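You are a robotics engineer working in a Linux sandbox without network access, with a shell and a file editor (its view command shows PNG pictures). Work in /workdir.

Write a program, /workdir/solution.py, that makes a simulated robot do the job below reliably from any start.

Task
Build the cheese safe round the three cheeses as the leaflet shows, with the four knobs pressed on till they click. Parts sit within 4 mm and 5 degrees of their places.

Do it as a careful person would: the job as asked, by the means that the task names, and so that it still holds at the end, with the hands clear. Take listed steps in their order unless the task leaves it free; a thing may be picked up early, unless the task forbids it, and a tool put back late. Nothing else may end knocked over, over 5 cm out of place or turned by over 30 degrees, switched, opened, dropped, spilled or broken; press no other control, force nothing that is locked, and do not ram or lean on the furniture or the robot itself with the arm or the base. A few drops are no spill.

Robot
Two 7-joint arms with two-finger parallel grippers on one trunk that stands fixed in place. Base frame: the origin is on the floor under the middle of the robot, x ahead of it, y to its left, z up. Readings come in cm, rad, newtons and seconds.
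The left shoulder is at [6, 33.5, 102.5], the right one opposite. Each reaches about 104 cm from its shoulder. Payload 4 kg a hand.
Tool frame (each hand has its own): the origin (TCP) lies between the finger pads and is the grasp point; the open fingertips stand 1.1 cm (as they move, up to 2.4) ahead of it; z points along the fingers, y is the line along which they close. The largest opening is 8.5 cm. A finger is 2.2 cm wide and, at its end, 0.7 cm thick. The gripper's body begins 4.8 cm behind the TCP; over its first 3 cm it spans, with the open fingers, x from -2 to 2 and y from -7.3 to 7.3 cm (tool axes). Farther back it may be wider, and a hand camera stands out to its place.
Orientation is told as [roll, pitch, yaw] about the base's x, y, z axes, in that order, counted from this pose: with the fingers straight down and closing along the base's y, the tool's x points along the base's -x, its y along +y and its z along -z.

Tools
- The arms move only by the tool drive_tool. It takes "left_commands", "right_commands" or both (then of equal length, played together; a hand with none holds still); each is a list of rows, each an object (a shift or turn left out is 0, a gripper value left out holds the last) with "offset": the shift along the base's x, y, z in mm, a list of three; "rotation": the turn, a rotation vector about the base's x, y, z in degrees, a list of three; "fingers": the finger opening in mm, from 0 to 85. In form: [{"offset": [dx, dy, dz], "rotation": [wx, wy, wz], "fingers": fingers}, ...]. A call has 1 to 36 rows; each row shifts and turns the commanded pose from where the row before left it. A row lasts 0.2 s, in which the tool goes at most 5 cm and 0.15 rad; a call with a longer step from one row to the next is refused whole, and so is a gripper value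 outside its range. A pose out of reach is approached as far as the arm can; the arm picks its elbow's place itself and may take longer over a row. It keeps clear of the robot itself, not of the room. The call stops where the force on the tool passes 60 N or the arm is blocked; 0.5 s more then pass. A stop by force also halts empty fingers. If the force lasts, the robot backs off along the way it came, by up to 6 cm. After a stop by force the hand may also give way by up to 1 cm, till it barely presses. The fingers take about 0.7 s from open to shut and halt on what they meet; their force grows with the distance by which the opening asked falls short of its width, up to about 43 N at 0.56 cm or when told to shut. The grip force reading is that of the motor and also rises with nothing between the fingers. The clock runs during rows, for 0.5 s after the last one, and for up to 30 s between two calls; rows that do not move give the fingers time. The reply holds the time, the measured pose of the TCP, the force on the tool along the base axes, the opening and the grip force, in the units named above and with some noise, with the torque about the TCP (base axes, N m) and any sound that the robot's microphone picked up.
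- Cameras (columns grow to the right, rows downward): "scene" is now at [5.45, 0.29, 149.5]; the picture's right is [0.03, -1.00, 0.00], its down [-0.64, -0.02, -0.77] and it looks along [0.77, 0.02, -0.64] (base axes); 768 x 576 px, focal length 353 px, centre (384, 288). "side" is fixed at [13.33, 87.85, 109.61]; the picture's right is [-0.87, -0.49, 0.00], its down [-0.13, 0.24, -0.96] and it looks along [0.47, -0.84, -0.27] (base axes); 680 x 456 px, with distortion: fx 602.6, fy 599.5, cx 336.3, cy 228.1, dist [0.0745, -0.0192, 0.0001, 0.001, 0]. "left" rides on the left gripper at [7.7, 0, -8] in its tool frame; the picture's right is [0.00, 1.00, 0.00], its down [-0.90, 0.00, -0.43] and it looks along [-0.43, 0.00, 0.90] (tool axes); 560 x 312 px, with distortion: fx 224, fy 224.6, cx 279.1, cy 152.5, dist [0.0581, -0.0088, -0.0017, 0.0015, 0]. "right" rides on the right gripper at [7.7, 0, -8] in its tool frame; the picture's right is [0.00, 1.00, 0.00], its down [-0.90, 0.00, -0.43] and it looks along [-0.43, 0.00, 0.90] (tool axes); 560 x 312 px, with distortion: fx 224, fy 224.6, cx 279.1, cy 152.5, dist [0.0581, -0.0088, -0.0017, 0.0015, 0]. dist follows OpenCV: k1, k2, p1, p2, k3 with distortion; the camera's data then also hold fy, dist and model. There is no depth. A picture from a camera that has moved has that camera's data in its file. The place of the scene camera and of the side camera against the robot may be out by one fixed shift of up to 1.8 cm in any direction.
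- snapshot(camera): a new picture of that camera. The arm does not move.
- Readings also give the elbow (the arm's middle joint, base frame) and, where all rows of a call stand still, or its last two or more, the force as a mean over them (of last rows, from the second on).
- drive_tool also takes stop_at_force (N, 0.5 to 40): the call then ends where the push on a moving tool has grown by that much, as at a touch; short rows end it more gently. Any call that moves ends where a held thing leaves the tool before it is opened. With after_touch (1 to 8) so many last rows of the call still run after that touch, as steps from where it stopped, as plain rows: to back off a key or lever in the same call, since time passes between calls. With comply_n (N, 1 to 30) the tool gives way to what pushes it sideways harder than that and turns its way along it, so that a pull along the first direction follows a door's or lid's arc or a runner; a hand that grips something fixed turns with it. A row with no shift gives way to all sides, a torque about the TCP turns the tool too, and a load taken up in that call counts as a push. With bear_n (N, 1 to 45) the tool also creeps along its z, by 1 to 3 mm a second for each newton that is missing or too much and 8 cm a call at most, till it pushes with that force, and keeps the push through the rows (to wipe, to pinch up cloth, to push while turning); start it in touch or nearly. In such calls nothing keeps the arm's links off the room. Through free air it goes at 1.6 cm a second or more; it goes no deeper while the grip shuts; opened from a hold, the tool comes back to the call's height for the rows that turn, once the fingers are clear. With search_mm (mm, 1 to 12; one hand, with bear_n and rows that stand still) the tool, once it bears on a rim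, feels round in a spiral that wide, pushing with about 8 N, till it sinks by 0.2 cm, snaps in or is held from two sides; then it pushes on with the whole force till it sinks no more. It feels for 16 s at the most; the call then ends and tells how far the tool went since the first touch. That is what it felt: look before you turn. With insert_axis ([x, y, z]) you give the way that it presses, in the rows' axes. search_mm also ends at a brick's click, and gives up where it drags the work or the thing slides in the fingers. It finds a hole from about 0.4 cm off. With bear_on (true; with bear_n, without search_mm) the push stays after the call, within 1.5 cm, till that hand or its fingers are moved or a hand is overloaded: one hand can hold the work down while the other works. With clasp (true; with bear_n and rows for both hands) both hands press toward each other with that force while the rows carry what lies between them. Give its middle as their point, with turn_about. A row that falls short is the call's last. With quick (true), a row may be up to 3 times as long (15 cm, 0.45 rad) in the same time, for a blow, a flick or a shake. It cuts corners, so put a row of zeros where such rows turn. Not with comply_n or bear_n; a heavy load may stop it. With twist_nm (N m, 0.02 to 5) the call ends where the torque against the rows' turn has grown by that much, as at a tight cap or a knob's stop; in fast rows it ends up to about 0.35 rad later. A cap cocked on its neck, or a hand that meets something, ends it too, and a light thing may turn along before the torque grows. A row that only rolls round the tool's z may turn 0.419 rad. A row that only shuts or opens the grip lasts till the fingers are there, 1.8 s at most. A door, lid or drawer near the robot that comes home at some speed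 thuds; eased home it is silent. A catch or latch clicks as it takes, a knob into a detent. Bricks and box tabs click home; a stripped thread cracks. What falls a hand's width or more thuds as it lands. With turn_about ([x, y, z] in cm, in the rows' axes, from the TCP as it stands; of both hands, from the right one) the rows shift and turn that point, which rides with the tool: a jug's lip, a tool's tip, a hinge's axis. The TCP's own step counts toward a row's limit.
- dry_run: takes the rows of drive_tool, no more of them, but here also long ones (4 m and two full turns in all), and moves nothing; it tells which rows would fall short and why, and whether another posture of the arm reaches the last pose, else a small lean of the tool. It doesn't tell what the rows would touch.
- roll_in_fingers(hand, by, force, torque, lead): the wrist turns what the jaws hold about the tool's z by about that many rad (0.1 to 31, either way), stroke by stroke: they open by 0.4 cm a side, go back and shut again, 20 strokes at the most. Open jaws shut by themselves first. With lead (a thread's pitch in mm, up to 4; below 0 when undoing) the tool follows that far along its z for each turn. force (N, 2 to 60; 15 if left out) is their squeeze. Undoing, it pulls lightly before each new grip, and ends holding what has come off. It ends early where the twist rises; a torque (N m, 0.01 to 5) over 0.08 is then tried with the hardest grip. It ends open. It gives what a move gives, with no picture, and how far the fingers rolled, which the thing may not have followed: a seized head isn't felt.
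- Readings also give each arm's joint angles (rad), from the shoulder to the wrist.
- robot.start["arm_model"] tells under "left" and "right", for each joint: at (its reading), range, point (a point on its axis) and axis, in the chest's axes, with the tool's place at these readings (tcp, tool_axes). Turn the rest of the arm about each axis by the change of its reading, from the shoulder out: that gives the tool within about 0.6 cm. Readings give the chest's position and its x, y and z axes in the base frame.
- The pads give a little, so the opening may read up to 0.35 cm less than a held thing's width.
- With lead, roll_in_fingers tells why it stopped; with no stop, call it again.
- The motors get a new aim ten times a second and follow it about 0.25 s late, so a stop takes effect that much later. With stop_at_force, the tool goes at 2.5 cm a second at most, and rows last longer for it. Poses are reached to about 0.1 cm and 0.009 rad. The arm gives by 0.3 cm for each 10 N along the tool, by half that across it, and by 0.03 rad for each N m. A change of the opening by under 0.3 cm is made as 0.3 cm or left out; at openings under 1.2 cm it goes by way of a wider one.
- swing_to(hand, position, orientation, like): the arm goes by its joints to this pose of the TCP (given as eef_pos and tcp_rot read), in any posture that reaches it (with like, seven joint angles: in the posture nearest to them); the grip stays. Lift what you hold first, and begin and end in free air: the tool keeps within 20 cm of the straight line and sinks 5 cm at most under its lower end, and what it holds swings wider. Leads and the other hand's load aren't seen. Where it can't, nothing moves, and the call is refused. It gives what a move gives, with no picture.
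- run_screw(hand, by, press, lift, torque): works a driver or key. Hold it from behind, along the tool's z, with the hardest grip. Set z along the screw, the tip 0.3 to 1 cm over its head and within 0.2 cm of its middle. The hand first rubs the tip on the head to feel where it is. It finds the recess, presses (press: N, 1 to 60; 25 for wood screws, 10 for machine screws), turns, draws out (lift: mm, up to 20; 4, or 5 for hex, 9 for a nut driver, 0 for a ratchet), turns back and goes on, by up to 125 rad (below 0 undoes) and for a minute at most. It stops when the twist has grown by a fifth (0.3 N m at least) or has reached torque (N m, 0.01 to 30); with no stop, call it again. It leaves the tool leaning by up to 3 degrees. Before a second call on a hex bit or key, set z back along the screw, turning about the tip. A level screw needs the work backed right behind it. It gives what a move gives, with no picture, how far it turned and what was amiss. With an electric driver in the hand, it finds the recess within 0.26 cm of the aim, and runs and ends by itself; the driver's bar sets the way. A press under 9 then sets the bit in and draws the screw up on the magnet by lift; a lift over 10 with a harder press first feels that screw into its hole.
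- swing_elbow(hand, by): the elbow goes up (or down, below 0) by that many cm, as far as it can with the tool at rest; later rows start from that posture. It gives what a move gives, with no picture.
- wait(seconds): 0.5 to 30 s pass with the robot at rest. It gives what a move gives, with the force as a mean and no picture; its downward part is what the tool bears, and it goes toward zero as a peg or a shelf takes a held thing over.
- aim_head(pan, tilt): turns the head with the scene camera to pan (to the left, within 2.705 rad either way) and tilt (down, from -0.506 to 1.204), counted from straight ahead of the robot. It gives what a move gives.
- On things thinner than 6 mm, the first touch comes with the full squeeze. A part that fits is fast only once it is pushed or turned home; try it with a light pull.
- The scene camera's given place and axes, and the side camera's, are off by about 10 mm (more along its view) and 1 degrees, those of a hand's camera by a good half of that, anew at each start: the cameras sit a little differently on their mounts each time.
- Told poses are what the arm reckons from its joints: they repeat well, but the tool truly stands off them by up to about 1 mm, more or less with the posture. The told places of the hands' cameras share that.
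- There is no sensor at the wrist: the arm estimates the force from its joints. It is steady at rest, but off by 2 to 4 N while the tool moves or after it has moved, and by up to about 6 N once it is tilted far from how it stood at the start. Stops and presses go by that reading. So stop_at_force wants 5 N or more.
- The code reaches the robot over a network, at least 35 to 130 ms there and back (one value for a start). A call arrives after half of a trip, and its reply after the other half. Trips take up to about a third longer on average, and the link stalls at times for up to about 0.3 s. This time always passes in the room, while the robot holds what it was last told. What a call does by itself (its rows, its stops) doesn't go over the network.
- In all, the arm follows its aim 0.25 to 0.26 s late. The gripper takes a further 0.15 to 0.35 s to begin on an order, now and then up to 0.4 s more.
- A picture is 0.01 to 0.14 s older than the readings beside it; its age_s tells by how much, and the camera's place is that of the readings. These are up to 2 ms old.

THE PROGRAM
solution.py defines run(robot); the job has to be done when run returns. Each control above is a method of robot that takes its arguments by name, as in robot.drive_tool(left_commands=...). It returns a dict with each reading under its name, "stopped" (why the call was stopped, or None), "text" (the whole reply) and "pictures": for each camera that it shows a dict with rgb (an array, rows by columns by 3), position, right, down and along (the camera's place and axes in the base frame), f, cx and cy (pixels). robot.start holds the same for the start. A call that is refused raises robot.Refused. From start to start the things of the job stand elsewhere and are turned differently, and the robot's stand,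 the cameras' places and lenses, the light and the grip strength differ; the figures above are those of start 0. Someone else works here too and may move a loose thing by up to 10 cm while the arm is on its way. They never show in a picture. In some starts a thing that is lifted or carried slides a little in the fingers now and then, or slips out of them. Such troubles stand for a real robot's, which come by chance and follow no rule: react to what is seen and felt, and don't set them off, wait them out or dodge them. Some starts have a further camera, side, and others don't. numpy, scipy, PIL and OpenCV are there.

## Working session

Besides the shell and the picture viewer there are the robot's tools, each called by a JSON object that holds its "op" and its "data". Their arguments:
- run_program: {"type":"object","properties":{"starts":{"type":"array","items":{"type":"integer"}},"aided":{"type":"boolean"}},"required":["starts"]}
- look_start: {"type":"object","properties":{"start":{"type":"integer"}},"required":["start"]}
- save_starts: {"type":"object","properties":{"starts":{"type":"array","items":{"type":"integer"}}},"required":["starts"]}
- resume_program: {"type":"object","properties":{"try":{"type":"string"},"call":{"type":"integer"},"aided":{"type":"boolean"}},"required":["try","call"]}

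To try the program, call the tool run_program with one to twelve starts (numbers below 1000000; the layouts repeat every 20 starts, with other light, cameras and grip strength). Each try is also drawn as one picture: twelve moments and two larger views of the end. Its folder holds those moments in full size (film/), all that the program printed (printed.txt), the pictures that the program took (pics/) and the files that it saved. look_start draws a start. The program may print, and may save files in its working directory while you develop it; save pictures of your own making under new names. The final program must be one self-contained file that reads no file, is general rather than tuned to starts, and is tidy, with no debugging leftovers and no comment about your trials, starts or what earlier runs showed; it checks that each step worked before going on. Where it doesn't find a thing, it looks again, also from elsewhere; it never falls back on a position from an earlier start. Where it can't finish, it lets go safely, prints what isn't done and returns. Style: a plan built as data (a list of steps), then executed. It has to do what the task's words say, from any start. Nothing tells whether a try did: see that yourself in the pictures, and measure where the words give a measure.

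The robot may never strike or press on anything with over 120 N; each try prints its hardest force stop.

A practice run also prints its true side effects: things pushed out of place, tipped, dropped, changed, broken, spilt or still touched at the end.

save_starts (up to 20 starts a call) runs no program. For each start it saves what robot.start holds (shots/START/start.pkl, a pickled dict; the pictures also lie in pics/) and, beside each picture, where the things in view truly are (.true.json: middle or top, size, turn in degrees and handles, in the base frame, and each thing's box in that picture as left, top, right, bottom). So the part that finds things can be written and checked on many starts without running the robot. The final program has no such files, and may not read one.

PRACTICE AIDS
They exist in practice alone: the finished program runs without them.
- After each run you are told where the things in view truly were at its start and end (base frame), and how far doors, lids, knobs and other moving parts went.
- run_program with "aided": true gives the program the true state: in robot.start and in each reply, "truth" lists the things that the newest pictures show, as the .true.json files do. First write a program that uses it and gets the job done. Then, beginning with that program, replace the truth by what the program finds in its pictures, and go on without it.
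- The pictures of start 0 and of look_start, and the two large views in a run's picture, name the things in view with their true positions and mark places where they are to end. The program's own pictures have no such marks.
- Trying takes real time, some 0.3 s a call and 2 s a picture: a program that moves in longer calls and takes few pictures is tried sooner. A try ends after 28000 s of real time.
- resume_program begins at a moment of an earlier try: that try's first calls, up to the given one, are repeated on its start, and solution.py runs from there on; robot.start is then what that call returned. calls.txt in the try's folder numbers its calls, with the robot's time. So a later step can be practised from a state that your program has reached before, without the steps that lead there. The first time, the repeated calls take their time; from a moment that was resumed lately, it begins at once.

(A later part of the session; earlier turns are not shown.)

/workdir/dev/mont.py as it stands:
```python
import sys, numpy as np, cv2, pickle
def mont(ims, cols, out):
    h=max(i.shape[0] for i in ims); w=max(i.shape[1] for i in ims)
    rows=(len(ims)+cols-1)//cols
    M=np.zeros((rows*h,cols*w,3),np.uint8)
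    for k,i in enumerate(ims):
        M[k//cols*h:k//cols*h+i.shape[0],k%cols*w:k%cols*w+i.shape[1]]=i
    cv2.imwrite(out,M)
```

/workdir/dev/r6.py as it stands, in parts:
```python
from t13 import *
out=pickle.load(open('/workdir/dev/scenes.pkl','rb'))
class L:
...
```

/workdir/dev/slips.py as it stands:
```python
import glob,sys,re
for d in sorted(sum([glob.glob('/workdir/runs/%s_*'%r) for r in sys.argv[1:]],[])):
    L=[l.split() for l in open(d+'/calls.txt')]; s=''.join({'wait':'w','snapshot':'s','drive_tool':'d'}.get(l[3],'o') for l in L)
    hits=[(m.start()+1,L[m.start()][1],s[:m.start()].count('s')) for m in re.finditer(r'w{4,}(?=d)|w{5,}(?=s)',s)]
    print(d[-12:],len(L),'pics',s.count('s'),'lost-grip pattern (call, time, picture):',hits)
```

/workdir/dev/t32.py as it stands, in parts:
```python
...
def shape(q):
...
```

View /workdir/view/a.png

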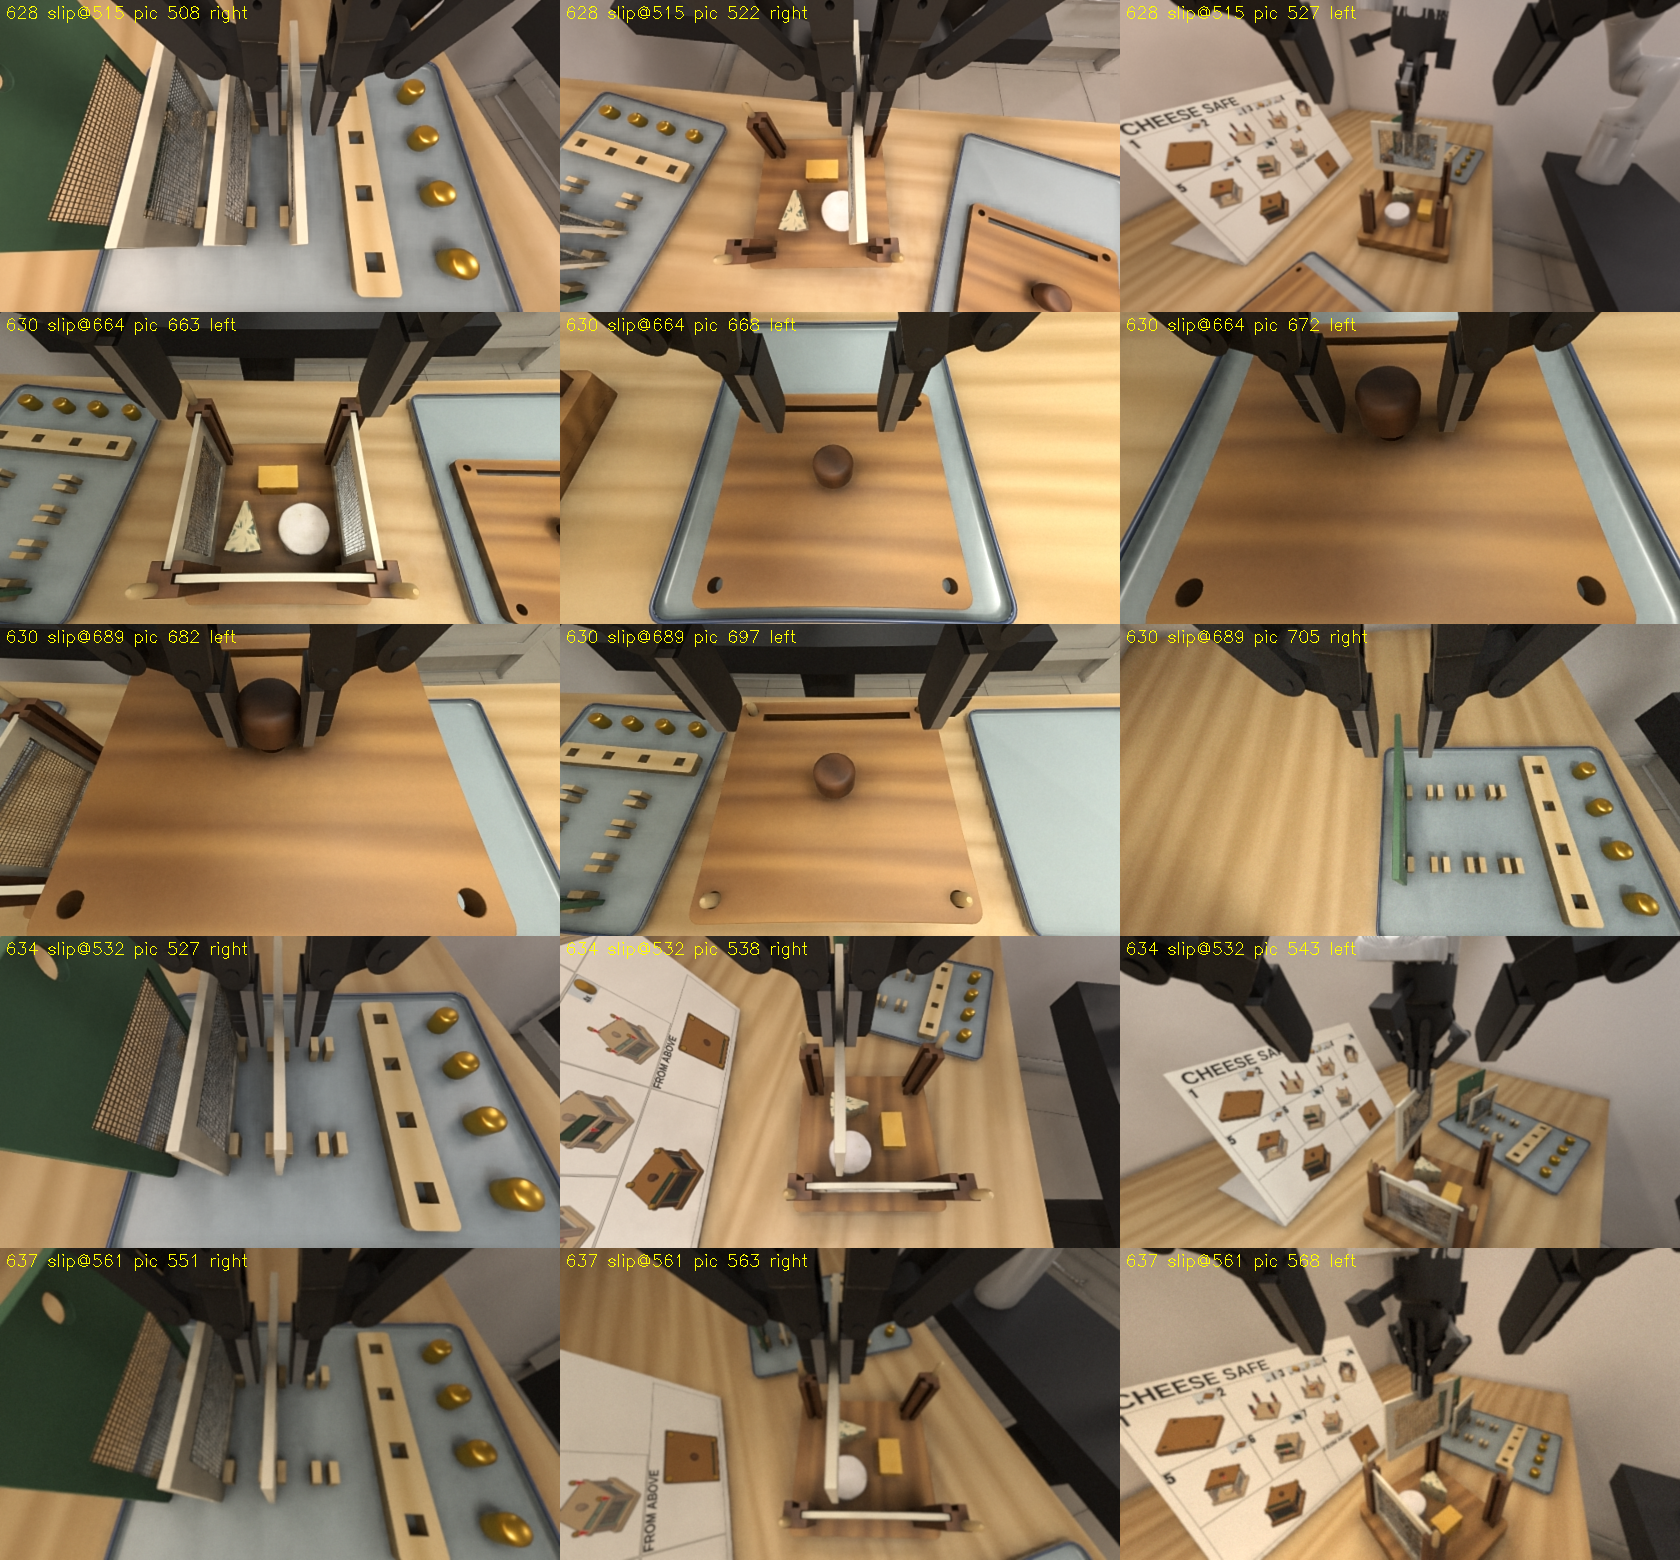

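```bash
cd /workdir; python3 - <<'E'
import glob,cv2,sys,os
sys.path.insert(0,'/workdir/dev')
from mont import mont
ims=[]
for d,k in (('064_start628',78),('065_start630',102),('065_start630',104),('065_start634',84),('065_start637',85)):
    P=sorted((int(os.path.basename(f).split('_')[0]),f) for f in glob.glob(f'/workdir/runs/{d}/pics/*.png') if '/000_' not in f)
    for n,f in P[k-1:k+2]:
        im=cv2.imread(f); im=cv2.resize(im[::-1,::-1] if im.shape[0]==312 else im,(560,312)); cv2.putText(im,f'{d[-3:]} pic {n} '+f.split('_')[-1][:-4],(5,18),0,.55,(0,255,255),1); ims.append(im)
mont(ims,3,'/workdir/view/a.png')
E
sed -n 503,528p runs/064_start628/calls.txt | tr '\n' ';'
```

```text
503 758.9 s wait;504 759.0 s snapshot;505 760.9 s drive_tool;506 762.3 s swing_elbow;507 764.0 s drive_tool;508 765.1 s wait;509 765.2 s snapshot;510 766.8 s drive_tool;511 767.9 s wait;512 769.0 s wait;513 770.2 s wait;514 771.6 s drive_tool;515 772.7 s wait;516 773.8 s wait;517 774.9 s wait;518 776.0 s wait;519 776.6 s drive_tool;520 777.4 s drive_tool;521 778.6 s drive_tool;522 779.9 s drive_tool;523 781.5 s drive_tool;524 783.4 s drive_tool;525 784.2 s drive_tool;526 785.3 s wait;527 785.4 s snapshot;528 787.5 s drive_tool;
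```

View /workdir/view/a.png

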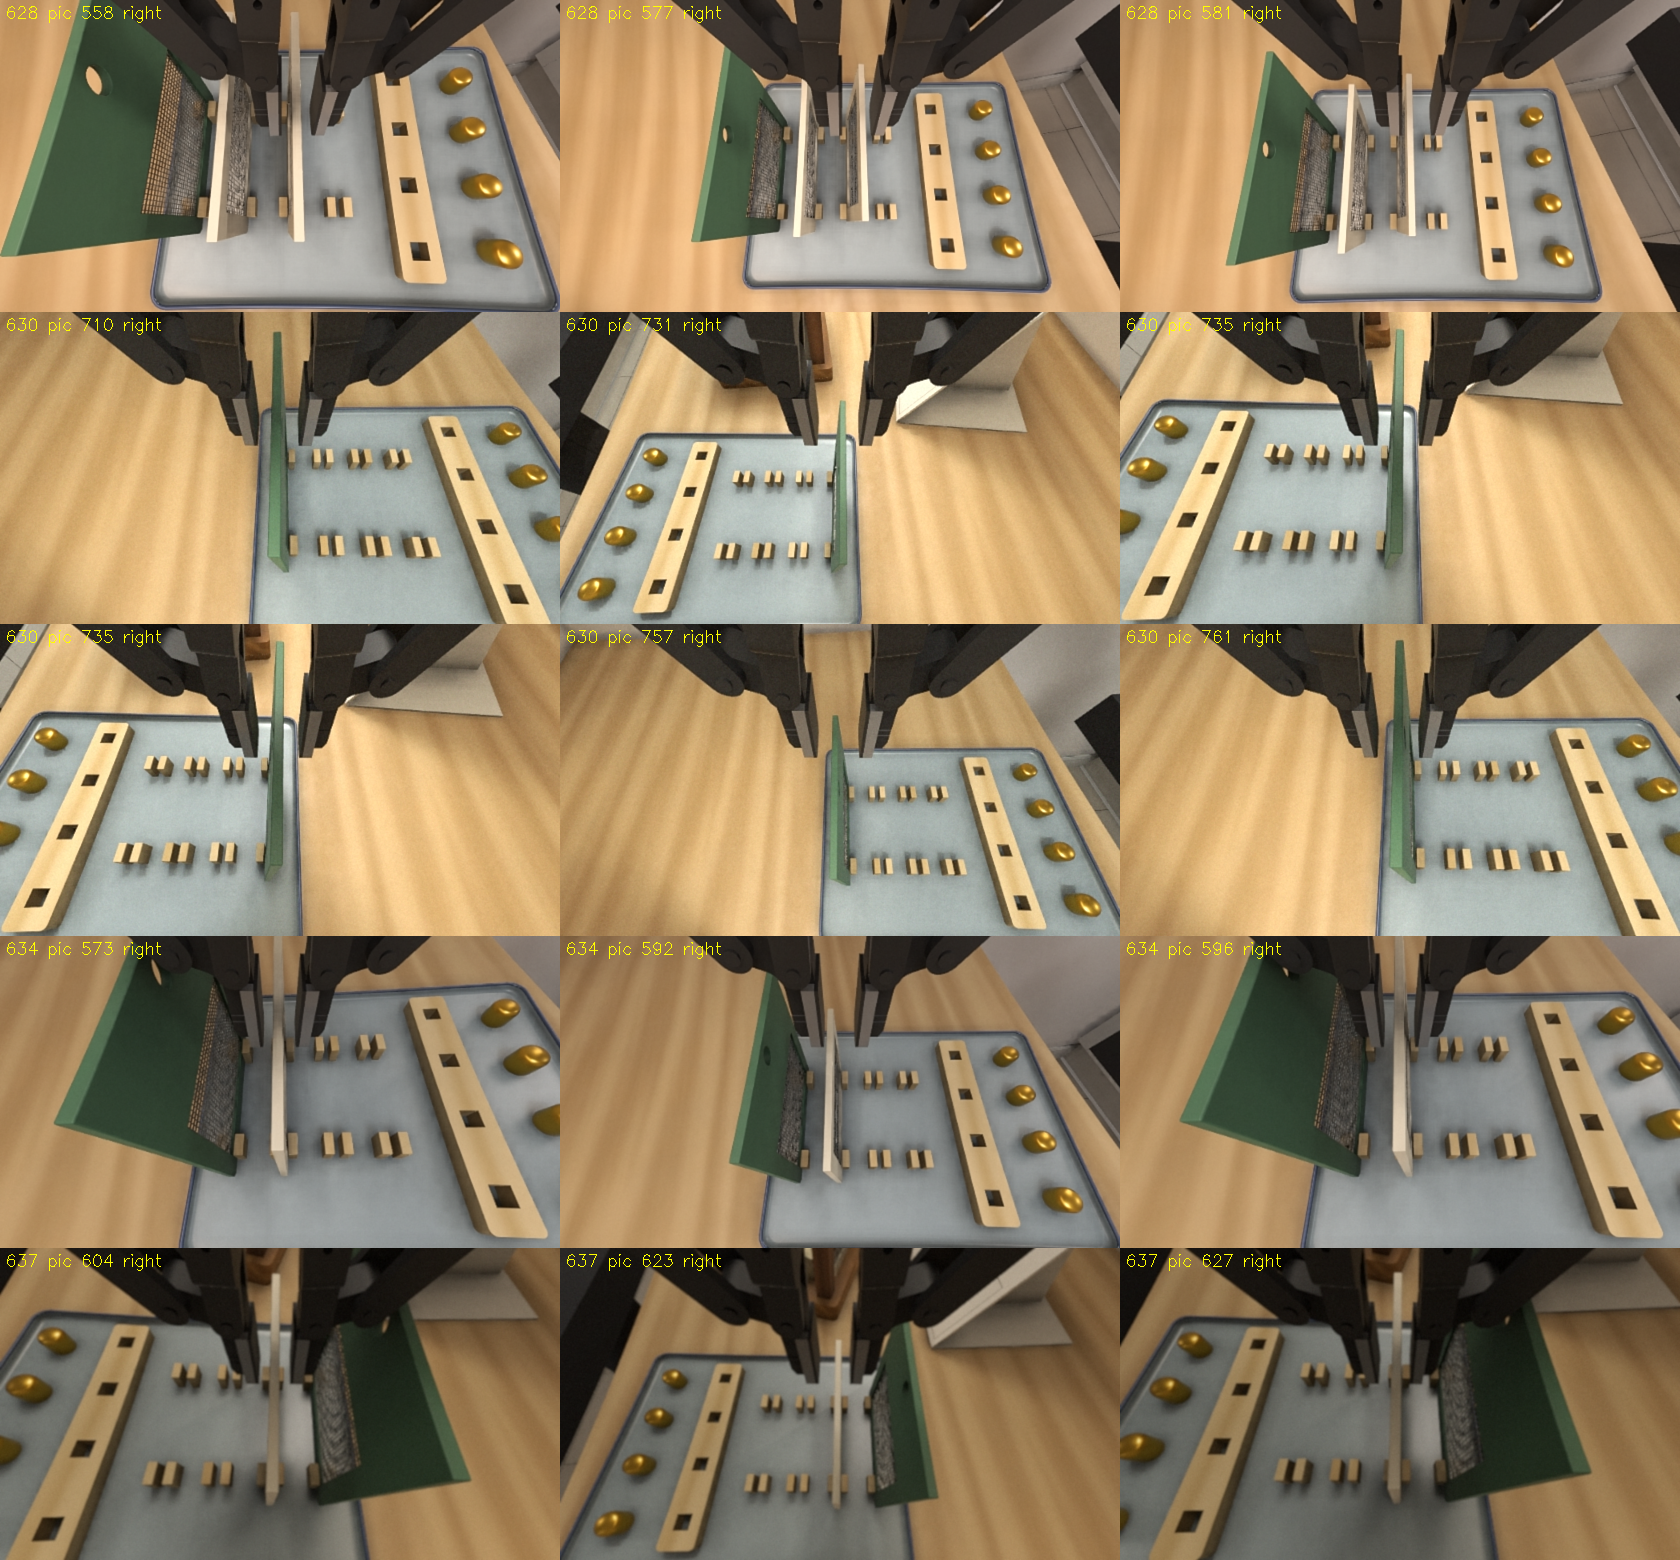

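```bash
cd /workdir; cmp solution.py runs/065_start641/solution.py && echo same
```

```text
same
```

{"op": "run_program", "data": {"starts": [7342,18903,45124,91285,137466,250817,333338,478159,562070,689431,777792,954213]}}

```text
start 7342: the program ran to its end; ended at 1298 s after 923 calls; force stops 0; side effects: none; picture: runs/066_start7342/film.png
truly, at the start (base frame, cm): cheese safe floor middle [62.1, 5.4, 75.3], turned -89.0 degrees; grooved post middle [55.3, -21.0, 81.4], turned -90.0 degrees; grooved post middle [55.3, -26.2, 81.4], turned 0.0 degrees; grooved post middle [55.2, -31.4, 81.4], turned -90.0 degrees; grooved post middle [55.2, -36.6, 81.4], turned 0.0 degrees; gauze panel middle [61.3, -28.8, 79.3], turned -90.0 degrees; gauze panel middle [65.3, -28.8, 79.3], turned -90.0 degrees; gauze panel middle [69.3, -28.9, 79.3], turned -90.0 degrees; sliding gauze door middle [73.6, -28.9, 81.1], turned -90.0 degrees; small camembert middle [48.8, 42.6, 75.7], turned 15.0 degrees; blue cheese wedge middle [50.8, 35.1, 76.0], turned 15.0 degrees; waxed gouda block middle [52.5, 28.4, 75.7], turned 15.0 degrees; cheese safe roof middle [65.8, 39.5, 76.5], turned -75.0 degrees; brass knob middle [49.1, -21.0, 75.4], turned -90.0 degrees; brass knob middle [49.0, -26.2, 75.4], turned -90.0 degrees; brass knob middle [49.0, -31.4, 75.4], turned -90.0 degrees
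truly, at the end (base frame, cm): cheese safe floor middle [53.0, 5.2, 75.3], turned -88.0 degrees; grooved post middle [60.0, 12.7, 81.9], turned 2.0 degrees; grooved post middle [45.6, 12.2, 81.9], turned 92.0 degrees; grooved post middle [60.4, -1.8, 81.9], turned -88.0 degrees; grooved post middle [46.0, -2.2, 81.9], turned -178.0 degrees; gauze panel middle [52.8, 12.4, 81.5], turned -178.0 degrees; gauze panel middle [60.2, 5.5, 81.5], turned -88.0 degrees; gauze panel middle [53.2, -1.9, 81.5], turned -178.0 degrees; sliding gauze door middle [45.8, 5.1, 83.3], turned -88.0 degrees; small camembert middle [55.3, 8.2, 77.9], turned 19.0 degrees; blue cheese wedge middle [55.5, 1.9, 78.2], turned 1.0 degrees; waxed gouda block middle [49.6, 5.1, 77.9], turned -88.0 degrees; cheese safe roof middle [53.1, 5.3, 88.7], turned -88.0 degrees; brass knob middle [60.6, 13.3, 88.9], turned -179.0 degrees; brass knob middle [61.0, -2.3, 88.9], turned -88.0 degrees; brass knob middle [45.0, 12.8, 88.9], turned -148.0 degrees
The cheese safe is built.

start 18903: the program ran to its end; ended at 1366 s after 936 calls; force stops 0; side effects: none; picture: runs/066_start18903/film.png
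truly, at the start (base frame, cm): cheese safe floor middle [52.3, -6.6, 75.3], turned -86.0 degrees; grooved post middle [44.6, -28.3, 81.4], turned -79.0 degrees; grooved post middle [45.6, -33.4, 81.4], turned 11.0 degrees; grooved post middle [46.5, -38.6, 81.4], turned -79.0 degrees; grooved post middle [47.5, -43.7, 81.4], turned 11.0 degrees; gauze panel middle [52.0, -34.9, 79.3], turned -79.0 degrees; gauze panel middle [56.0, -34.1, 79.3], turned -79.0 degrees; gauze panel middle [59.9, -33.4, 79.3], turned -79.0 degrees; sliding gauze door middle [64.1, -32.6, 81.1], turned -79.0 degrees; small camembert middle [40.4, 35.5, 75.7], turned -7.0 degrees; blue cheese wedge middle [39.5, 27.7, 76.0], turned -7.0 degrees; waxed gouda block middle [38.7, 20.9, 75.7], turned -7.0 degrees; cheese safe roof middle [55.1, 26.4, 76.5], turned -97.0 degrees; brass knob middle [38.5, -29.5, 75.4], turned -79.0 degrees; brass knob middle [39.5, -34.6, 75.4], turned -79.0 degrees; brass knob middle [40.4, -39.7, 75.4], turned -79.0 degrees
truly, at the end (base frame, cm): cheese safe floor middle [52.3, -6.6, 75.3], turned -86.0 degrees; grooved post middle [60.0, -13.2, 81.9], turned -85.0 degrees; grooved post middle [58.9, 1.1, 81.9], turned 4.0 degrees; grooved post middle [45.6, -14.3, 81.9], turned -175.0 degrees; grooved post middle [44.5, 0.1, 81.9], turned 94.0 degrees; gauze panel middle [52.8, -13.8, 81.5], turned 4.0 degrees; gauze panel middle [51.7, 0.5, 81.5], turned 4.0 degrees; gauze panel middle [59.4, -6.1, 81.5], turned -86.0 degrees; sliding gauze door middle [45.1, -7.1, 83.3], turned -86.0 degrees; small camembert middle [54.5, -3.7, 77.9], turned -3.0 degrees; blue cheese wedge middle [54.9, -9.9, 78.2], turned 5.0 degrees; waxed gouda block middle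 [48.9, -7.0, 77.9], turned -86.0 degrees; cheese safe roof middle [52.3, -6.6, 88.7], turned -86.0 degrees; brass knob middle [59.4, 1.8, 88.9], turned -75.0 degrees; brass knob middle [60.6, -13.8, 88.9], turned -75.0 degrees; brass knob middle [43.9, 0.6, 88.9], turned -133.0 degrees
The cheese safe is built.

start 45124: the program ran to its end; ended at 1351 s after 881 calls; force stops 0; side effects: none; picture: runs/066_start45124/film.png
truly, at the start (base frame, cm): cheese safe floor middle [68.9, -6.2, 75.3], turned -88.0 degrees; grooved post middle [59.1, -27.3, 81.4], turned -97.0 degrees; grooved post middle [58.5, -32.5, 81.4], turned -7.0 degrees; grooved post middle [57.9, -37.6, 81.4], turned -97.0 degrees; grooved post middle [57.3, -42.8, 81.4], turned -7.0 degrees; gauze panel middle [64.2, -35.8, 79.3], turned -97.0 degrees; gauze panel middle [68.2, -36.2, 79.3], turned -97.0 degrees; gauze panel middle [72.2, -36.7, 79.3], turned -97.0 degrees; sliding gauze door middle [76.4, -37.2, 81.1], turned -97.0 degrees; small camembert middle [58.0, 35.5, 75.7], turned -19.0 degrees; blue cheese wedge middle [55.5, 28.1, 76.0], turned -19.0 degrees; waxed gouda block middle [53.3, 21.5, 75.7], turned -19.0 degrees; cheese safe roof middle [70.5, 23.5, 76.5], turned -109.0 degrees; brass knob middle [52.9, -26.6, 75.4], turned -97.0 degrees; brass knob middle [52.3, -31.8, 75.4], turned -97.0 degrees; brass knob middle [51.7, -36.9, 75.4], turned -97.0 degrees
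truly, at the end (base frame, cm): cheese safe floor middle [59.8, -6.4, 75.3], turned -88.0 degrees; grooved post middle [66.8, 1.0, 81.9], turned 1.0 degrees; grooved post middle [52.3, 0.6, 81.9], turned 92.0 degrees; grooved post middle [67.2, -13.4, 81.9], turned -88.0 degrees; grooved post middle [52.8, -13.8, 81.9], turned -178.0 degrees; gauze panel middle [59.6, 0.8, 81.5], turned -178.0 degrees; gauze panel middle [66.9, -6.1, 81.5], turned -88.0 degrees; gauze panel middle [60.0, -13.6, 81.5], turned -179.0 degrees; sliding gauze door middle [52.5, -6.6, 83.3], turned -88.0 degrees; small camembert middle [62.1, -3.5, 77.9], turned -17.0 degrees; blue cheese wedge middle [62.2, -9.7, 78.2], turned 2.0 degrees; waxed gouda block middle [56.3, -6.5, 77.9], turned -88.0 degrees; cheese safe roof middle [59.8, -6.4, 88.7], turned -88.0 degrees; brass knob middle [67.3, 1.6, 88.9], turned -97.0 degrees; brass knob middle [67.8, -14.0, 88.9], turned -95.0 degrees; brass knob middle [51.7, 1.1, 88.9], turned -156.0 degrees
The cheese safe is built.

start 91285: the program ran to its end; ended at 1303 s after 878 calls; force stops 0; side effects: none; picture: runs/066_start91285/film.png
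truly, at the start (base frame, cm): cheese safe floor middle [48.5, -1.0, 75.3], turned -94.0 degrees; grooved post middle [39.1, -23.6, 81.4], turned -80.0 degrees; grooved post middle [40.0, -28.8, 81.4], turned 10.0 degrees; grooved post middle [40.9, -33.9, 81.4], turned -80.0 degrees; grooved post middle [41.8, -39.0, 81.4], turned 10.0 degrees; gauze panel middle [46.5, -30.3, 79.3], turned -80.0 degrees; gauze panel middle [50.4, -29.6, 79.3], turned -80.0 degrees; gauze panel middle [54.3, -28.9, 79.3], turned -80.0 degrees; sliding gauze door middle [58.6, -28.1, 81.1], turned -80.0 degrees; small camembert middle [35.4, 39.6, 75.7], turned -10.0 degrees; blue cheese wedge middle [34.0, 31.9, 76.0], turned -10.0 degrees; waxed gouda block middle [32.8, 25.1, 75.7], turned -10.0 degrees; cheese safe roof middle [49.5, 29.7, 76.5], turned -100.0 degrees; brass knob middle [33.0, -24.7, 75.4], turned -80.0 degrees; brass knob middle [33.9, -29.8, 75.4], turned -80.0 degrees; brass knob middle [34.8, -35.0, 75.4], turned -80.0 degrees
truly, at the end (base frame, cm): cheese safe floor middle [48.5, -1.0, 75.3], turned -94.0 degrees; grooved post middle [55.1, -8.7, 81.9], turned -94.0 degrees; grooved post middle [56.2, 5.6, 81.9], turned -4.0 degrees; grooved post middle [40.8, -7.6, 81.9], turned 176.0 degrees; grooved post middle [41.8, 6.7, 81.9], turned 85.0 degrees; gauze panel middle [47.9, -8.2, 81.5], turned -4.0 degrees; gauze panel middle [55.7, -1.6, 81.5], turned -94.0 degrees; gauze panel middle [49.0, 6.1, 81.5], turned -4.0 degrees; sliding gauze door middle [41.3, -0.5, 83.3], turned -94.0 degrees; small camembert middle [51.0, 1.8, 77.9], turned -44.0 degrees; blue cheese wedge middle [50.7, -4.6, 78.2], turned -4.0 degrees; waxed gouda block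 middle [45.1, -0.8, 77.9], turned -94.0 degrees; cheese safe roof middle [48.5, -1.0, 88.7], turned -94.0 degrees; brass knob middle [41.3, 7.4, 88.9], turned -143.0 degrees; brass knob middle [40.1, -8.2, 88.9], turned -24.0 degrees; brass knob middle [56.9, 6.2, 88.9], turned -24.0 degrees
The cheese safe is built.

start 137466: the program ran to its end; ended at 1260 s after 853 calls; force stops 0; side effects: none; picture: runs/066_start137466/film.png
truly, at the start (base frame, cm): cheese safe floor middle [52.8, -7.8, 75.3], turned -82.0 degrees; grooved post middle [44.0, -37.8, 81.4], turned -72.0 degrees; grooved post middle [45.6, -42.8, 81.4], turned 18.0 degrees; grooved post middle [47.2, -47.7, 81.4], turned -72.0 degrees; grooved post middle [48.8, -52.7, 81.4], turned 18.0 degrees; gauze panel middle [52.2, -43.4, 79.3], turned -72.0 degrees; gauze panel middle [56.0, -42.2, 79.3], turned -72.0 degrees; gauze panel middle [59.8, -40.9, 79.3], turned -72.0 degrees; sliding gauze door middle [63.9, -39.6, 81.1], turned -72.0 degrees; small camembert middle [41.9, 27.9, 75.7], turned -3.0 degrees; blue cheese wedge middle [41.5, 20.1, 76.0], turned -3.0 degrees; waxed gouda block middle [41.1, 13.2, 75.7], turned -3.0 degrees; cheese safe roof middle [57.2, 19.7, 76.5], turned -93.0 degrees; brass knob middle [38.1, -39.7, 75.4], turned -72.0 degrees; brass knob middle [39.7, -44.7, 75.4], turned -72.0 degrees; brass knob middle [41.3, -49.6, 75.4], turned -72.0 degrees
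truly, at the end (base frame, cm): cheese safe floor middle [52.8, -7.8, 75.3], turned -82.0 degrees; grooved post middle [60.9, -14.0, 81.9], turned -82.0 degrees; grooved post middle [59.0, 0.3, 82.0], turned 8.0 degrees; grooved post middle [46.6, -16.0, 82.0], turned -172.0 degrees; grooved post middle [44.7, -1.6, 81.9], turned 98.0 degrees; gauze panel middle [60.0, -6.9, 81.5], turned -83.0 degrees; gauze panel middle [51.9, -0.7, 81.5], turned 7.0 degrees; gauze panel middle [53.7, -15.0, 81.5], turned 8.0 degrees; sliding gauze door middle [45.7, -8.7, 83.3], turned -83.0 degrees; small camembert middle [54.8, -4.8, 77.9], turned 4.0 degrees; blue cheese wedge middle [55.6, -11.0, 78.2], turned 7.0 degrees; waxed gouda block middle [49.5, -8.4, 77.9], turned -83.0 degrees; cheese safe roof middle [52.8, -7.8, 88.7], turned -83.0 degrees; brass knob middle [44.1, -1.1, 88.9], turned -3.0 degrees; brass knob middle [59.6, 1.0, 88.9], turned -65.0 degrees; brass knob middle [61.6, -14.5, 88.9], turned -64.0 degrees
The cheese safe is built.

start 250817: the program ran to its end; ended at 1211 s after 869 calls; force stops 0; side effects: none; picture: runs/066_start250817/film.png
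truly, at the start (base frame, cm): cheese safe floor middle [48.8, -9.3, 75.3], turned -112.0 degrees; grooved post middle [39.5, -31.7, 81.4], turned -96.0 degrees; grooved post middle [38.9, -36.9, 81.4], turned -6.0 degrees; grooved post middle [38.3, -42.0, 81.4], turned -96.0 degrees; grooved post middle [37.8, -47.2, 81.4], turned -6.0 degrees; gauze panel middle [44.7, -40.1, 79.3], turned -96.0 degrees; gauze panel middle [48.7, -40.5, 79.3], turned -96.0 degrees; gauze panel middle [52.6, -41.0, 79.3], turned -96.0 degrees; sliding gauze door middle [56.9, -41.4, 81.1], turned -96.0 degrees; small camembert middle [33.4, 27.9, 75.7], turned -3.0 degrees; blue cheese wedge middle [33.0, 20.1, 76.0], turned -3.0 degrees; waxed gouda block middle [32.6, 13.2, 75.7], turned -3.0 degrees; cheese safe roof middle [48.7, 19.7, 76.5], turned -93.0 degrees; brass knob middle [33.3, -31.0, 75.4], turned -96.0 degrees; brass knob middle [32.7, -36.2, 75.4], turned -96.0 degrees; brass knob middle [32.2, -41.4, 75.4], turned -96.0 degrees
truly, at the end (base frame, cm): cheese safe floor middle [48.8, -9.3, 75.3], turned -112.0 degrees; grooved post middle [52.8, -18.7, 81.9], turned -111.0 degrees; grooved post middle [58.2, -5.3, 81.9], turned -22.0 degrees; grooved post middle [39.4, -13.3, 81.9], turned 158.0 degrees; grooved post middle [44.8, 0.1, 81.9], turned 68.0 degrees; gauze panel middle [51.5, -2.6, 81.5], turned -22.0 degrees; gauze panel middle [55.5, -12.0, 81.5], turned -112.0 degrees; gauze panel middle [46.1, -15.9, 81.5], turned -22.0 degrees; sliding gauze door middle [42.1, -6.6, 83.3], turned -112.0 degrees; small camembert middle [52.1, -7.7, 77.9], turned 95.0 degrees; blue cheese wedge middle [49.8, -13.4, 78.2], turned -22.0 degrees; waxed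 gouda block middle [45.8, -8.1, 77.9], turned -112.0 degrees; cheese safe roof middle [48.8, -9.3, 88.7], turned -112.0 degrees; brass knob middle [59.0, -5.0, 88.9], turned -88.0 degrees; brass knob middle [38.7, -13.6, 88.9], turned -69.0 degrees; brass knob middle [44.5, 0.9, 88.9], turned -37.0 degrees
The cheese safe is built.

start 333338: the program ran to its end; ended at 1304 s after 908 calls; force stops 0; side effects: none; picture: runs/066_start333338/film.png
truly, at the start (base frame, cm): cheese safe floor middle [67.1, -2.9, 75.3], turned -90.0 degrees; grooved post middle [61.5, -29.7, 81.4], turned -97.0 degrees; grooved post middle [60.9, -34.9, 81.4], turned -7.0 degrees; grooved post middle [60.3, -40.1, 81.4], turned -97.0 degrees; grooved post middle [59.7, -45.2, 81.4], turned -7.0 degrees; gauze panel middle [66.7, -38.2, 79.3], turned -97.0 degrees; gauze panel middle [70.6, -38.7, 79.3], turned -97.0 degrees; gauze panel middle [74.6, -39.2, 79.3], turned -97.0 degrees; sliding gauze door middle [78.9, -39.7, 81.1], turned -97.0 degrees; small camembert middle [54.9, 35.8, 75.7], turned 1.0 degrees; blue cheese wedge middle [54.9, 28.0, 76.0], turned 1.0 degrees; waxed gouda block middle [55.0, 21.1, 75.7], turned 1.0 degrees; cheese safe roof middle [70.6, 28.6, 76.5], turned -89.0 degrees; brass knob middle [55.4, -29.0, 75.4], turned -97.0 degrees; brass knob middle [54.8, -34.2, 75.4], turned -97.0 degrees; brass knob middle [54.1, -39.3, 75.4], turned -97.0 degrees
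truly, at the end (base frame, cm): cheese safe floor middle [59.2, -8.6, 75.3], turned -89.0 degrees; grooved post middle [66.2, -1.2, 82.0], turned 2.0 degrees; grooved post middle [51.8, -1.6, 81.9], turned 91.0 degrees; grooved post middle [66.6, -15.6, 81.9], turned -89.0 degrees; grooved post middle [52.2, -16.0, 82.0], turned -179.0 degrees; gauze panel middle [59.1, -1.5, 81.5], turned -178.0 degrees; gauze panel middle [66.4, -8.5, 81.5], turned -89.0 degrees; gauze panel middle [59.4, -15.8, 81.5], turned -179.0 degrees; sliding gauze door middle [52.1, -8.8, 83.3], turned -89.0 degrees; small camembert middle [61.5, -5.7, 77.9], turned 2.0 degrees; blue cheese wedge middle [61.7, -12.0, 78.2], turned 2.0 degrees; waxed gouda block middle [55.8, -8.8, 77.9], turned -89.0 degrees; cheese safe roof middle [59.2, -8.6, 88.7], turned -89.0 degrees; brass knob middle [67.2, -16.2, 88.9], turned -96.0 degrees; brass knob middle [66.8, -0.6, 88.9], turned -66.0 degrees; brass knob middle [51.2, -1.0, 88.9], turned -156.0 degrees
The cheese safe is built.

start 478159: the program ran to its end; ended at 1339 s after 894 calls; force stops 0; side effects: none; picture: runs/066_start478159/film.png
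truly, at the start (base frame, cm): cheese safe floor middle [63.8, -0.4, 75.3], turned -88.0 degrees; grooved post middle [55.0, -22.5, 81.4], turned -90.0 degrees; grooved post middle [55.0, -27.7, 81.4], turned 0.0 degrees; grooved post middle [55.0, -32.9, 81.4], turned -90.0 degrees; grooved post middle [55.0, -38.1, 81.4], turned 0.0 degrees; gauze panel middle [61.1, -30.3, 79.3], turned -90.0 degrees; gauze panel middle [65.1, -30.3, 79.3], turned -90.0 degrees; gauze panel middle [69.1, -30.3, 79.3], turned -90.0 degrees; sliding gauze door middle [73.4, -30.3, 81.1], turned -90.0 degrees; small camembert middle [51.3, 38.6, 75.7], turned 1.0 degrees; blue cheese wedge middle [51.4, 30.8, 76.0], turned 1.0 degrees; waxed gouda block middle [51.5, 23.9, 75.7], turned 1.0 degrees; cheese safe roof middle [67.1, 31.5, 76.5], turned -89.0 degrees; brass knob middle [48.8, -22.6, 75.4], turned -90.0 degrees; brass knob middle [48.8, -27.8, 75.4], turned -90.0 degrees; brass knob middle [48.8, -33.0, 75.4], turned -90.0 degrees
truly, at the end (base frame, cm): cheese safe floor middle [58.2, -0.5, 75.3], turned -88.0 degrees; grooved post middle [65.2, 7.0, 81.9], turned 1.0 degrees; grooved post middle [65.7, -7.4, 81.9], turned -88.0 degrees; grooved post middle [51.3, -7.9, 81.9], turned -178.0 degrees; grooved post middle [50.8, 6.5, 81.9], turned 91.0 degrees; gauze panel middle [58.0, 6.7, 81.5], turned -178.0 degrees; gauze panel middle [65.4, -0.3, 81.5], turned -88.0 degrees; gauze panel middle [58.5, -7.7, 81.5], turned -178.0 degrees; sliding gauze door middle [51.0, -0.8, 83.3], turned -88.0 degrees; small camembert middle [60.5, 2.5, 77.9], turned 3.0 degrees; blue cheese wedge middle [60.7, -3.8, 78.2], turned 2.0 degrees; waxed gouda block middle [54.8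, -0.6, 77.9], turned -88.0 degrees; cheese safe roof middle [58.3, -0.4, 88.7], turned -88.0 degrees; brass knob middle [65.7, 7.6, 88.9], turned -57.0 degrees; brass knob middle [66.3, -8.0, 88.9], turned -87.0 degrees; brass knob middle [50.2, 7.1, 88.9], turned -148.0 degrees
The cheese safe is built.

start 562070: the program ran to its end; ended at 1337 s after 885 calls; force stops 0; side effects: none; picture: runs/066_start562070/film.png
truly, at the start (base frame, cm): cheese safe floor middle [53.7, 5.8, 75.3], turned -88.0 degrees; grooved post middle [44.5, -17.9, 81.4], turned -95.0 degrees; grooved post middle [44.0, -23.1, 81.4], turned -5.0 degrees; grooved post middle [43.6, -28.3, 81.4], turned -95.0 degrees; grooved post middle [43.1, -33.5, 81.4], turned -5.0 degrees; gauze panel middle [49.9, -26.3, 79.3], turned -95.0 degrees; gauze panel middle [53.8, -26.6, 79.3], turned -95.0 degrees; gauze panel middle [57.8, -26.9, 79.3], turned -95.0 degrees; sliding gauze door middle [62.1, -27.3, 81.1], turned -95.0 degrees; small camembert middle [39.0, 45.3, 75.7], turned 0.0 degrees; blue cheese wedge middle [39.0, 37.5, 76.0], turned 0.0 degrees; waxed gouda block middle [39.0, 30.6, 75.7], turned 0.0 degrees; cheese safe roof middle [54.7, 38.0, 76.5], turned -90.0 degrees; brass knob middle [38.3, -17.4, 75.4], turned -95.0 degrees; brass knob middle [37.8, -22.6, 75.4], turned -95.0 degrees; brass knob middle [37.4, -27.8, 75.4], turned -95.0 degrees
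truly, at the end (base frame, cm): cheese safe floor middle [53.7, 5.8, 75.3], turned -88.0 degrees; grooved post middle [60.7, 13.2, 81.9], turned 1.0 degrees; grooved post middle [46.3, 12.7, 81.9], turned 92.0 degrees; grooved post middle [61.1, -1.2, 81.9], turned -88.0 degrees; grooved post middle [46.7, -1.7, 81.9], turned -178.0 degrees; gauze panel middle [53.5, 12.9, 81.5], turned -178.0 degrees; gauze panel middle [60.9, 5.9, 81.5], turned -88.0 degrees; gauze panel middle [53.9, -1.5, 81.5], turned -178.0 degrees; sliding gauze door middle [46.5, 5.5, 83.3], turned -88.0 degrees; small camembert middle [56.1, 8.6, 77.9], turned 0.0 degrees; blue cheese wedge middle [56.1, 2.5, 78.2], turned 2.0 degrees; waxed gouda block middle [50.3, 5.6, 77.9], turned -88.0 degrees; cheese safe roof middle [53.7, 5.8, 88.7], turned -88.0 degrees; brass knob middle [61.3, 13.8, 88.9], turned -154.0 degrees; brass knob middle [61.7, -1.8, 88.9], turned -94.0 degrees; brass knob middle [45.7, 13.3, 88.9], turned -154.0 degrees
The cheese safe is built.

start 689431: the program ran to its end; ended at 1292 s after 871 calls; force stops 0; side effects: none; picture: runs/066_start689431/film.png
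truly, at the start (base frame, cm): cheese safe floor middle [53.2, 5.2, 75.3], turned -82.0 degrees; grooved post middle [43.8, -21.0, 81.4], turned -78.0 degrees; grooved post middle [44.9, -26.1, 81.4], turned 12.0 degrees; grooved post middle [45.9, -31.2, 81.4], turned -78.0 degrees; grooved post middle [47.0, -36.3, 81.4], turned 12.0 degrees; gauze panel middle [51.4, -27.4, 79.3], turned -78.0 degrees; gauze panel middle [55.3, -26.6, 79.3], turned -78.0 degrees; gauze panel middle [59.2, -25.8, 79.3], turned -78.0 degrees; sliding gauze door middle [63.4, -24.9, 81.1], turned -78.0 degrees; small camembert middle [41.1, 43.9, 75.7], turned 1.0 degrees; blue cheese wedge middle [41.2, 36.1, 76.0], turned 1.0 degrees; waxed gouda block middle [41.2, 29.2, 75.7], turned 1.0 degrees; cheese safe roof middle [56.8, 36.8, 76.5], turned -89.0 degrees; brass knob middle [37.8, -22.3, 75.4], turned -78.0 degrees; brass knob middle [38.8, -27.4, 75.4], turned -78.0 degrees; brass knob middle [39.9, -32.5, 75.4], turned -78.0 degrees
truly, at the end (base frame, cm): cheese safe floor middle [53.2, 5.3, 75.3], turned -82.0 degrees; grooved post middle [59.3, 13.4, 81.9], turned 8.0 degrees; grooved post middle [45.1, 11.4, 81.9], turned 99.0 degrees; grooved post middle [61.3, -0.8, 81.9], turned -82.0 degrees; grooved post middle [47.1, -2.9, 81.9], turned -172.0 degrees; gauze panel middle [54.2, -1.8, 81.5], turned 8.0 degrees; gauze panel middle [60.4, 6.3, 81.5], turned -82.0 degrees; gauze panel middle [52.2, 12.5, 81.5], turned 8.0 degrees; sliding gauze door middle [46.1, 4.3, 83.3], turned -82.0 degrees; small camembert middle [55.2, 8.4, 77.9], turned 9.0 degrees; blue cheese wedge middle [56.0, 2.2, 78.2], turned 8.0 degrees; waxed gouda block middle [49.9,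 4.7, 77.9], turned -82.0 degrees; cheese safe roof middle [53.2, 5.3, 88.7], turned -82.0 degrees; brass knob middle [59.8, 14.1, 88.9], turned -161.0 degrees; brass knob middle [62.0, -1.3, 88.9], turned -69.0 degrees; brass knob middle [44.4, 11.9, 88.9], turned -129.0 degrees
The cheese safe is built.

start 777792: the program ran to its end; ended at 1233 s after 868 calls; force stops 0; side effects: none; picture: runs/066_start777792/film.png
truly, at the start (base frame, cm): cheese safe floor middle [54.1, 5.4, 75.3], turned -97.0 degrees; grooved post middle [47.1, -16.1, 81.4], turned -102.0 degrees; grooved post middle [46.0, -21.2, 81.4], turned -12.0 degrees; grooved post middle [44.9, -26.2, 81.4], turned -102.0 degrees; grooved post middle [43.8, -31.3, 81.4], turned -12.0 degrees; gauze panel middle [51.4, -25.0, 79.3], turned -102.0 degrees; gauze panel middle [55.3, -25.8, 79.3], turned -102.0 degrees; gauze panel middle [59.2, -26.7, 79.3], turned -102.0 degrees; sliding gauze door middle [63.4, -27.6, 81.1], turned -102.0 degrees; small camembert middle [39.7, 43.1, 75.7], turned -4.0 degrees; blue cheese wedge middle [39.1, 35.3, 76.0], turned -4.0 degrees; waxed gouda block middle [38.6, 28.4, 75.7], turned -4.0 degrees; cheese safe roof middle [54.8, 34.6, 76.5], turned -94.0 degrees; brass knob middle [41.0, -14.8, 75.4], turned -102.0 degrees; brass knob middle [39.9, -19.9, 75.4], turned -102.0 degrees; brass knob middle [38.8, -24.9, 75.4], turned -102.0 degrees
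truly, at the end (base frame, cm): cheese safe floor middle [54.1, 5.4, 75.3], turned -97.0 degrees; grooved post middle [60.4, -2.6, 81.9], turned -98.0 degrees; grooved post middle [62.1, 11.7, 81.9], turned -7.0 degrees; grooved post middle [46.0, -0.8, 81.9], turned 173.0 degrees; grooved post middle [47.8, 13.4, 81.9], turned 83.0 degrees; gauze panel middle [54.9, 12.6, 81.5], turned 173.0 degrees; gauze panel middle [61.3, 4.5, 81.5], turned -97.0 degrees; gauze panel middle [53.2, -1.7, 81.5], turned 173.0 degrees; sliding gauze door middle [46.9, 6.3, 83.3], turned -97.0 degrees; small camembert middle [56.9, 8.0, 77.9], turned -12.0 degrees; blue cheese wedge middle [56.1, 1.6, 78.2], turned -7.0 degrees; waxed gouda block middle [50.7, 5.7, 77.9], turned -97.0 degrees; cheese safe roof middle [54.1, 5.4, 88.7], turned -97.0 degrees; brass knob middle [62.8, 12.2, 88.9], turned -50.0 degrees; brass knob middle [60.9, -3.3, 88.9], turned -110.0 degrees; brass knob middle [47.3, 14.1, 88.9], turned -170.0 degrees
The cheese safe is built.

start 954213: the program ran to its end; ended at 1201 s after 861 calls; force stops 0; side effects: none; picture: runs/066_start954213/film.png
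truly, at the start (base frame, cm): cheese safe floor middle [57.5, 0.2, 75.3], turned -68.0 degrees; grooved post middle [48.8, -22.9, 81.4], turned -83.0 degrees; grooved post middle [49.5, -28.0, 81.4], turned 7.0 degrees; grooved post middle [50.1, -33.2, 81.4], turned -83.0 degrees; grooved post middle [50.8, -38.4, 81.4], turned 7.0 degrees; gauze panel middle [55.8, -29.8, 79.3], turned -83.0 degrees; gauze panel middle [59.8, -29.3, 79.3], turned -83.0 degrees; gauze panel middle [63.8, -28.8, 79.3], turned -83.0 degrees; sliding gauze door middle [68.1, -28.3, 81.1], turned -83.0 degrees; small camembert middle [44.1, 38.4, 75.7], turned -6.0 degrees; blue cheese wedge middle [43.3, 30.7, 76.0], turned -6.0 degrees; waxed gouda block middle [42.5, 23.8, 75.7], turned -6.0 degrees; cheese safe roof middle [58.9, 29.4, 76.5], turned -96.0 degrees; brass knob middle [42.7, -23.7, 75.4], turned -83.0 degrees; brass knob middle [43.3, -28.8, 75.4], turned -83.0 degrees; brass knob middle [44.0, -34.0, 75.4], turned -83.0 degrees
truly, at the end (base frame, cm): cheese safe floor middle [54.2, -1.2, 75.3], turned -68.0 degrees; grooved post middle [58.1, 8.2, 81.9], turned 22.0 degrees; grooved post middle [44.8, 2.7, 81.9], turned 111.0 degrees; grooved post middle [63.6, -5.1, 81.9], turned -68.0 degrees; grooved post middle [50.3, -10.6, 81.9], turned -158.0 degrees; gauze panel middle [51.4, 5.4, 81.5], turned -158.0 degrees; gauze panel middle [60.8, 1.5, 81.5], turned -68.0 degrees; gauze panel middle [57.0, -7.8, 81.5], turned -158.0 degrees; sliding gauze door middle [47.5, -3.9, 83.3], turned -68.0 degrees; small camembert middle [55.4, 2.4, 77.9], turned -14.0 degrees; blue cheese wedge middle [57.6, -3.4, 78.2], turned 22.0 degrees; waxed gouda block middle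 [51.1, -2.5, 77.9], turned -67.0 degrees; cheese safe roof middle [54.2, -1.2, 88.7], turned -68.0 degrees; brass knob middle [58.4, 9.0, 88.9], turned -88.0 degrees; brass knob middle [64.4, -5.4, 88.9], turned -90.0 degrees; brass knob middle [44.0, 3.1, 88.9], turned -120.0 degrees
The cheese safe is built.
```

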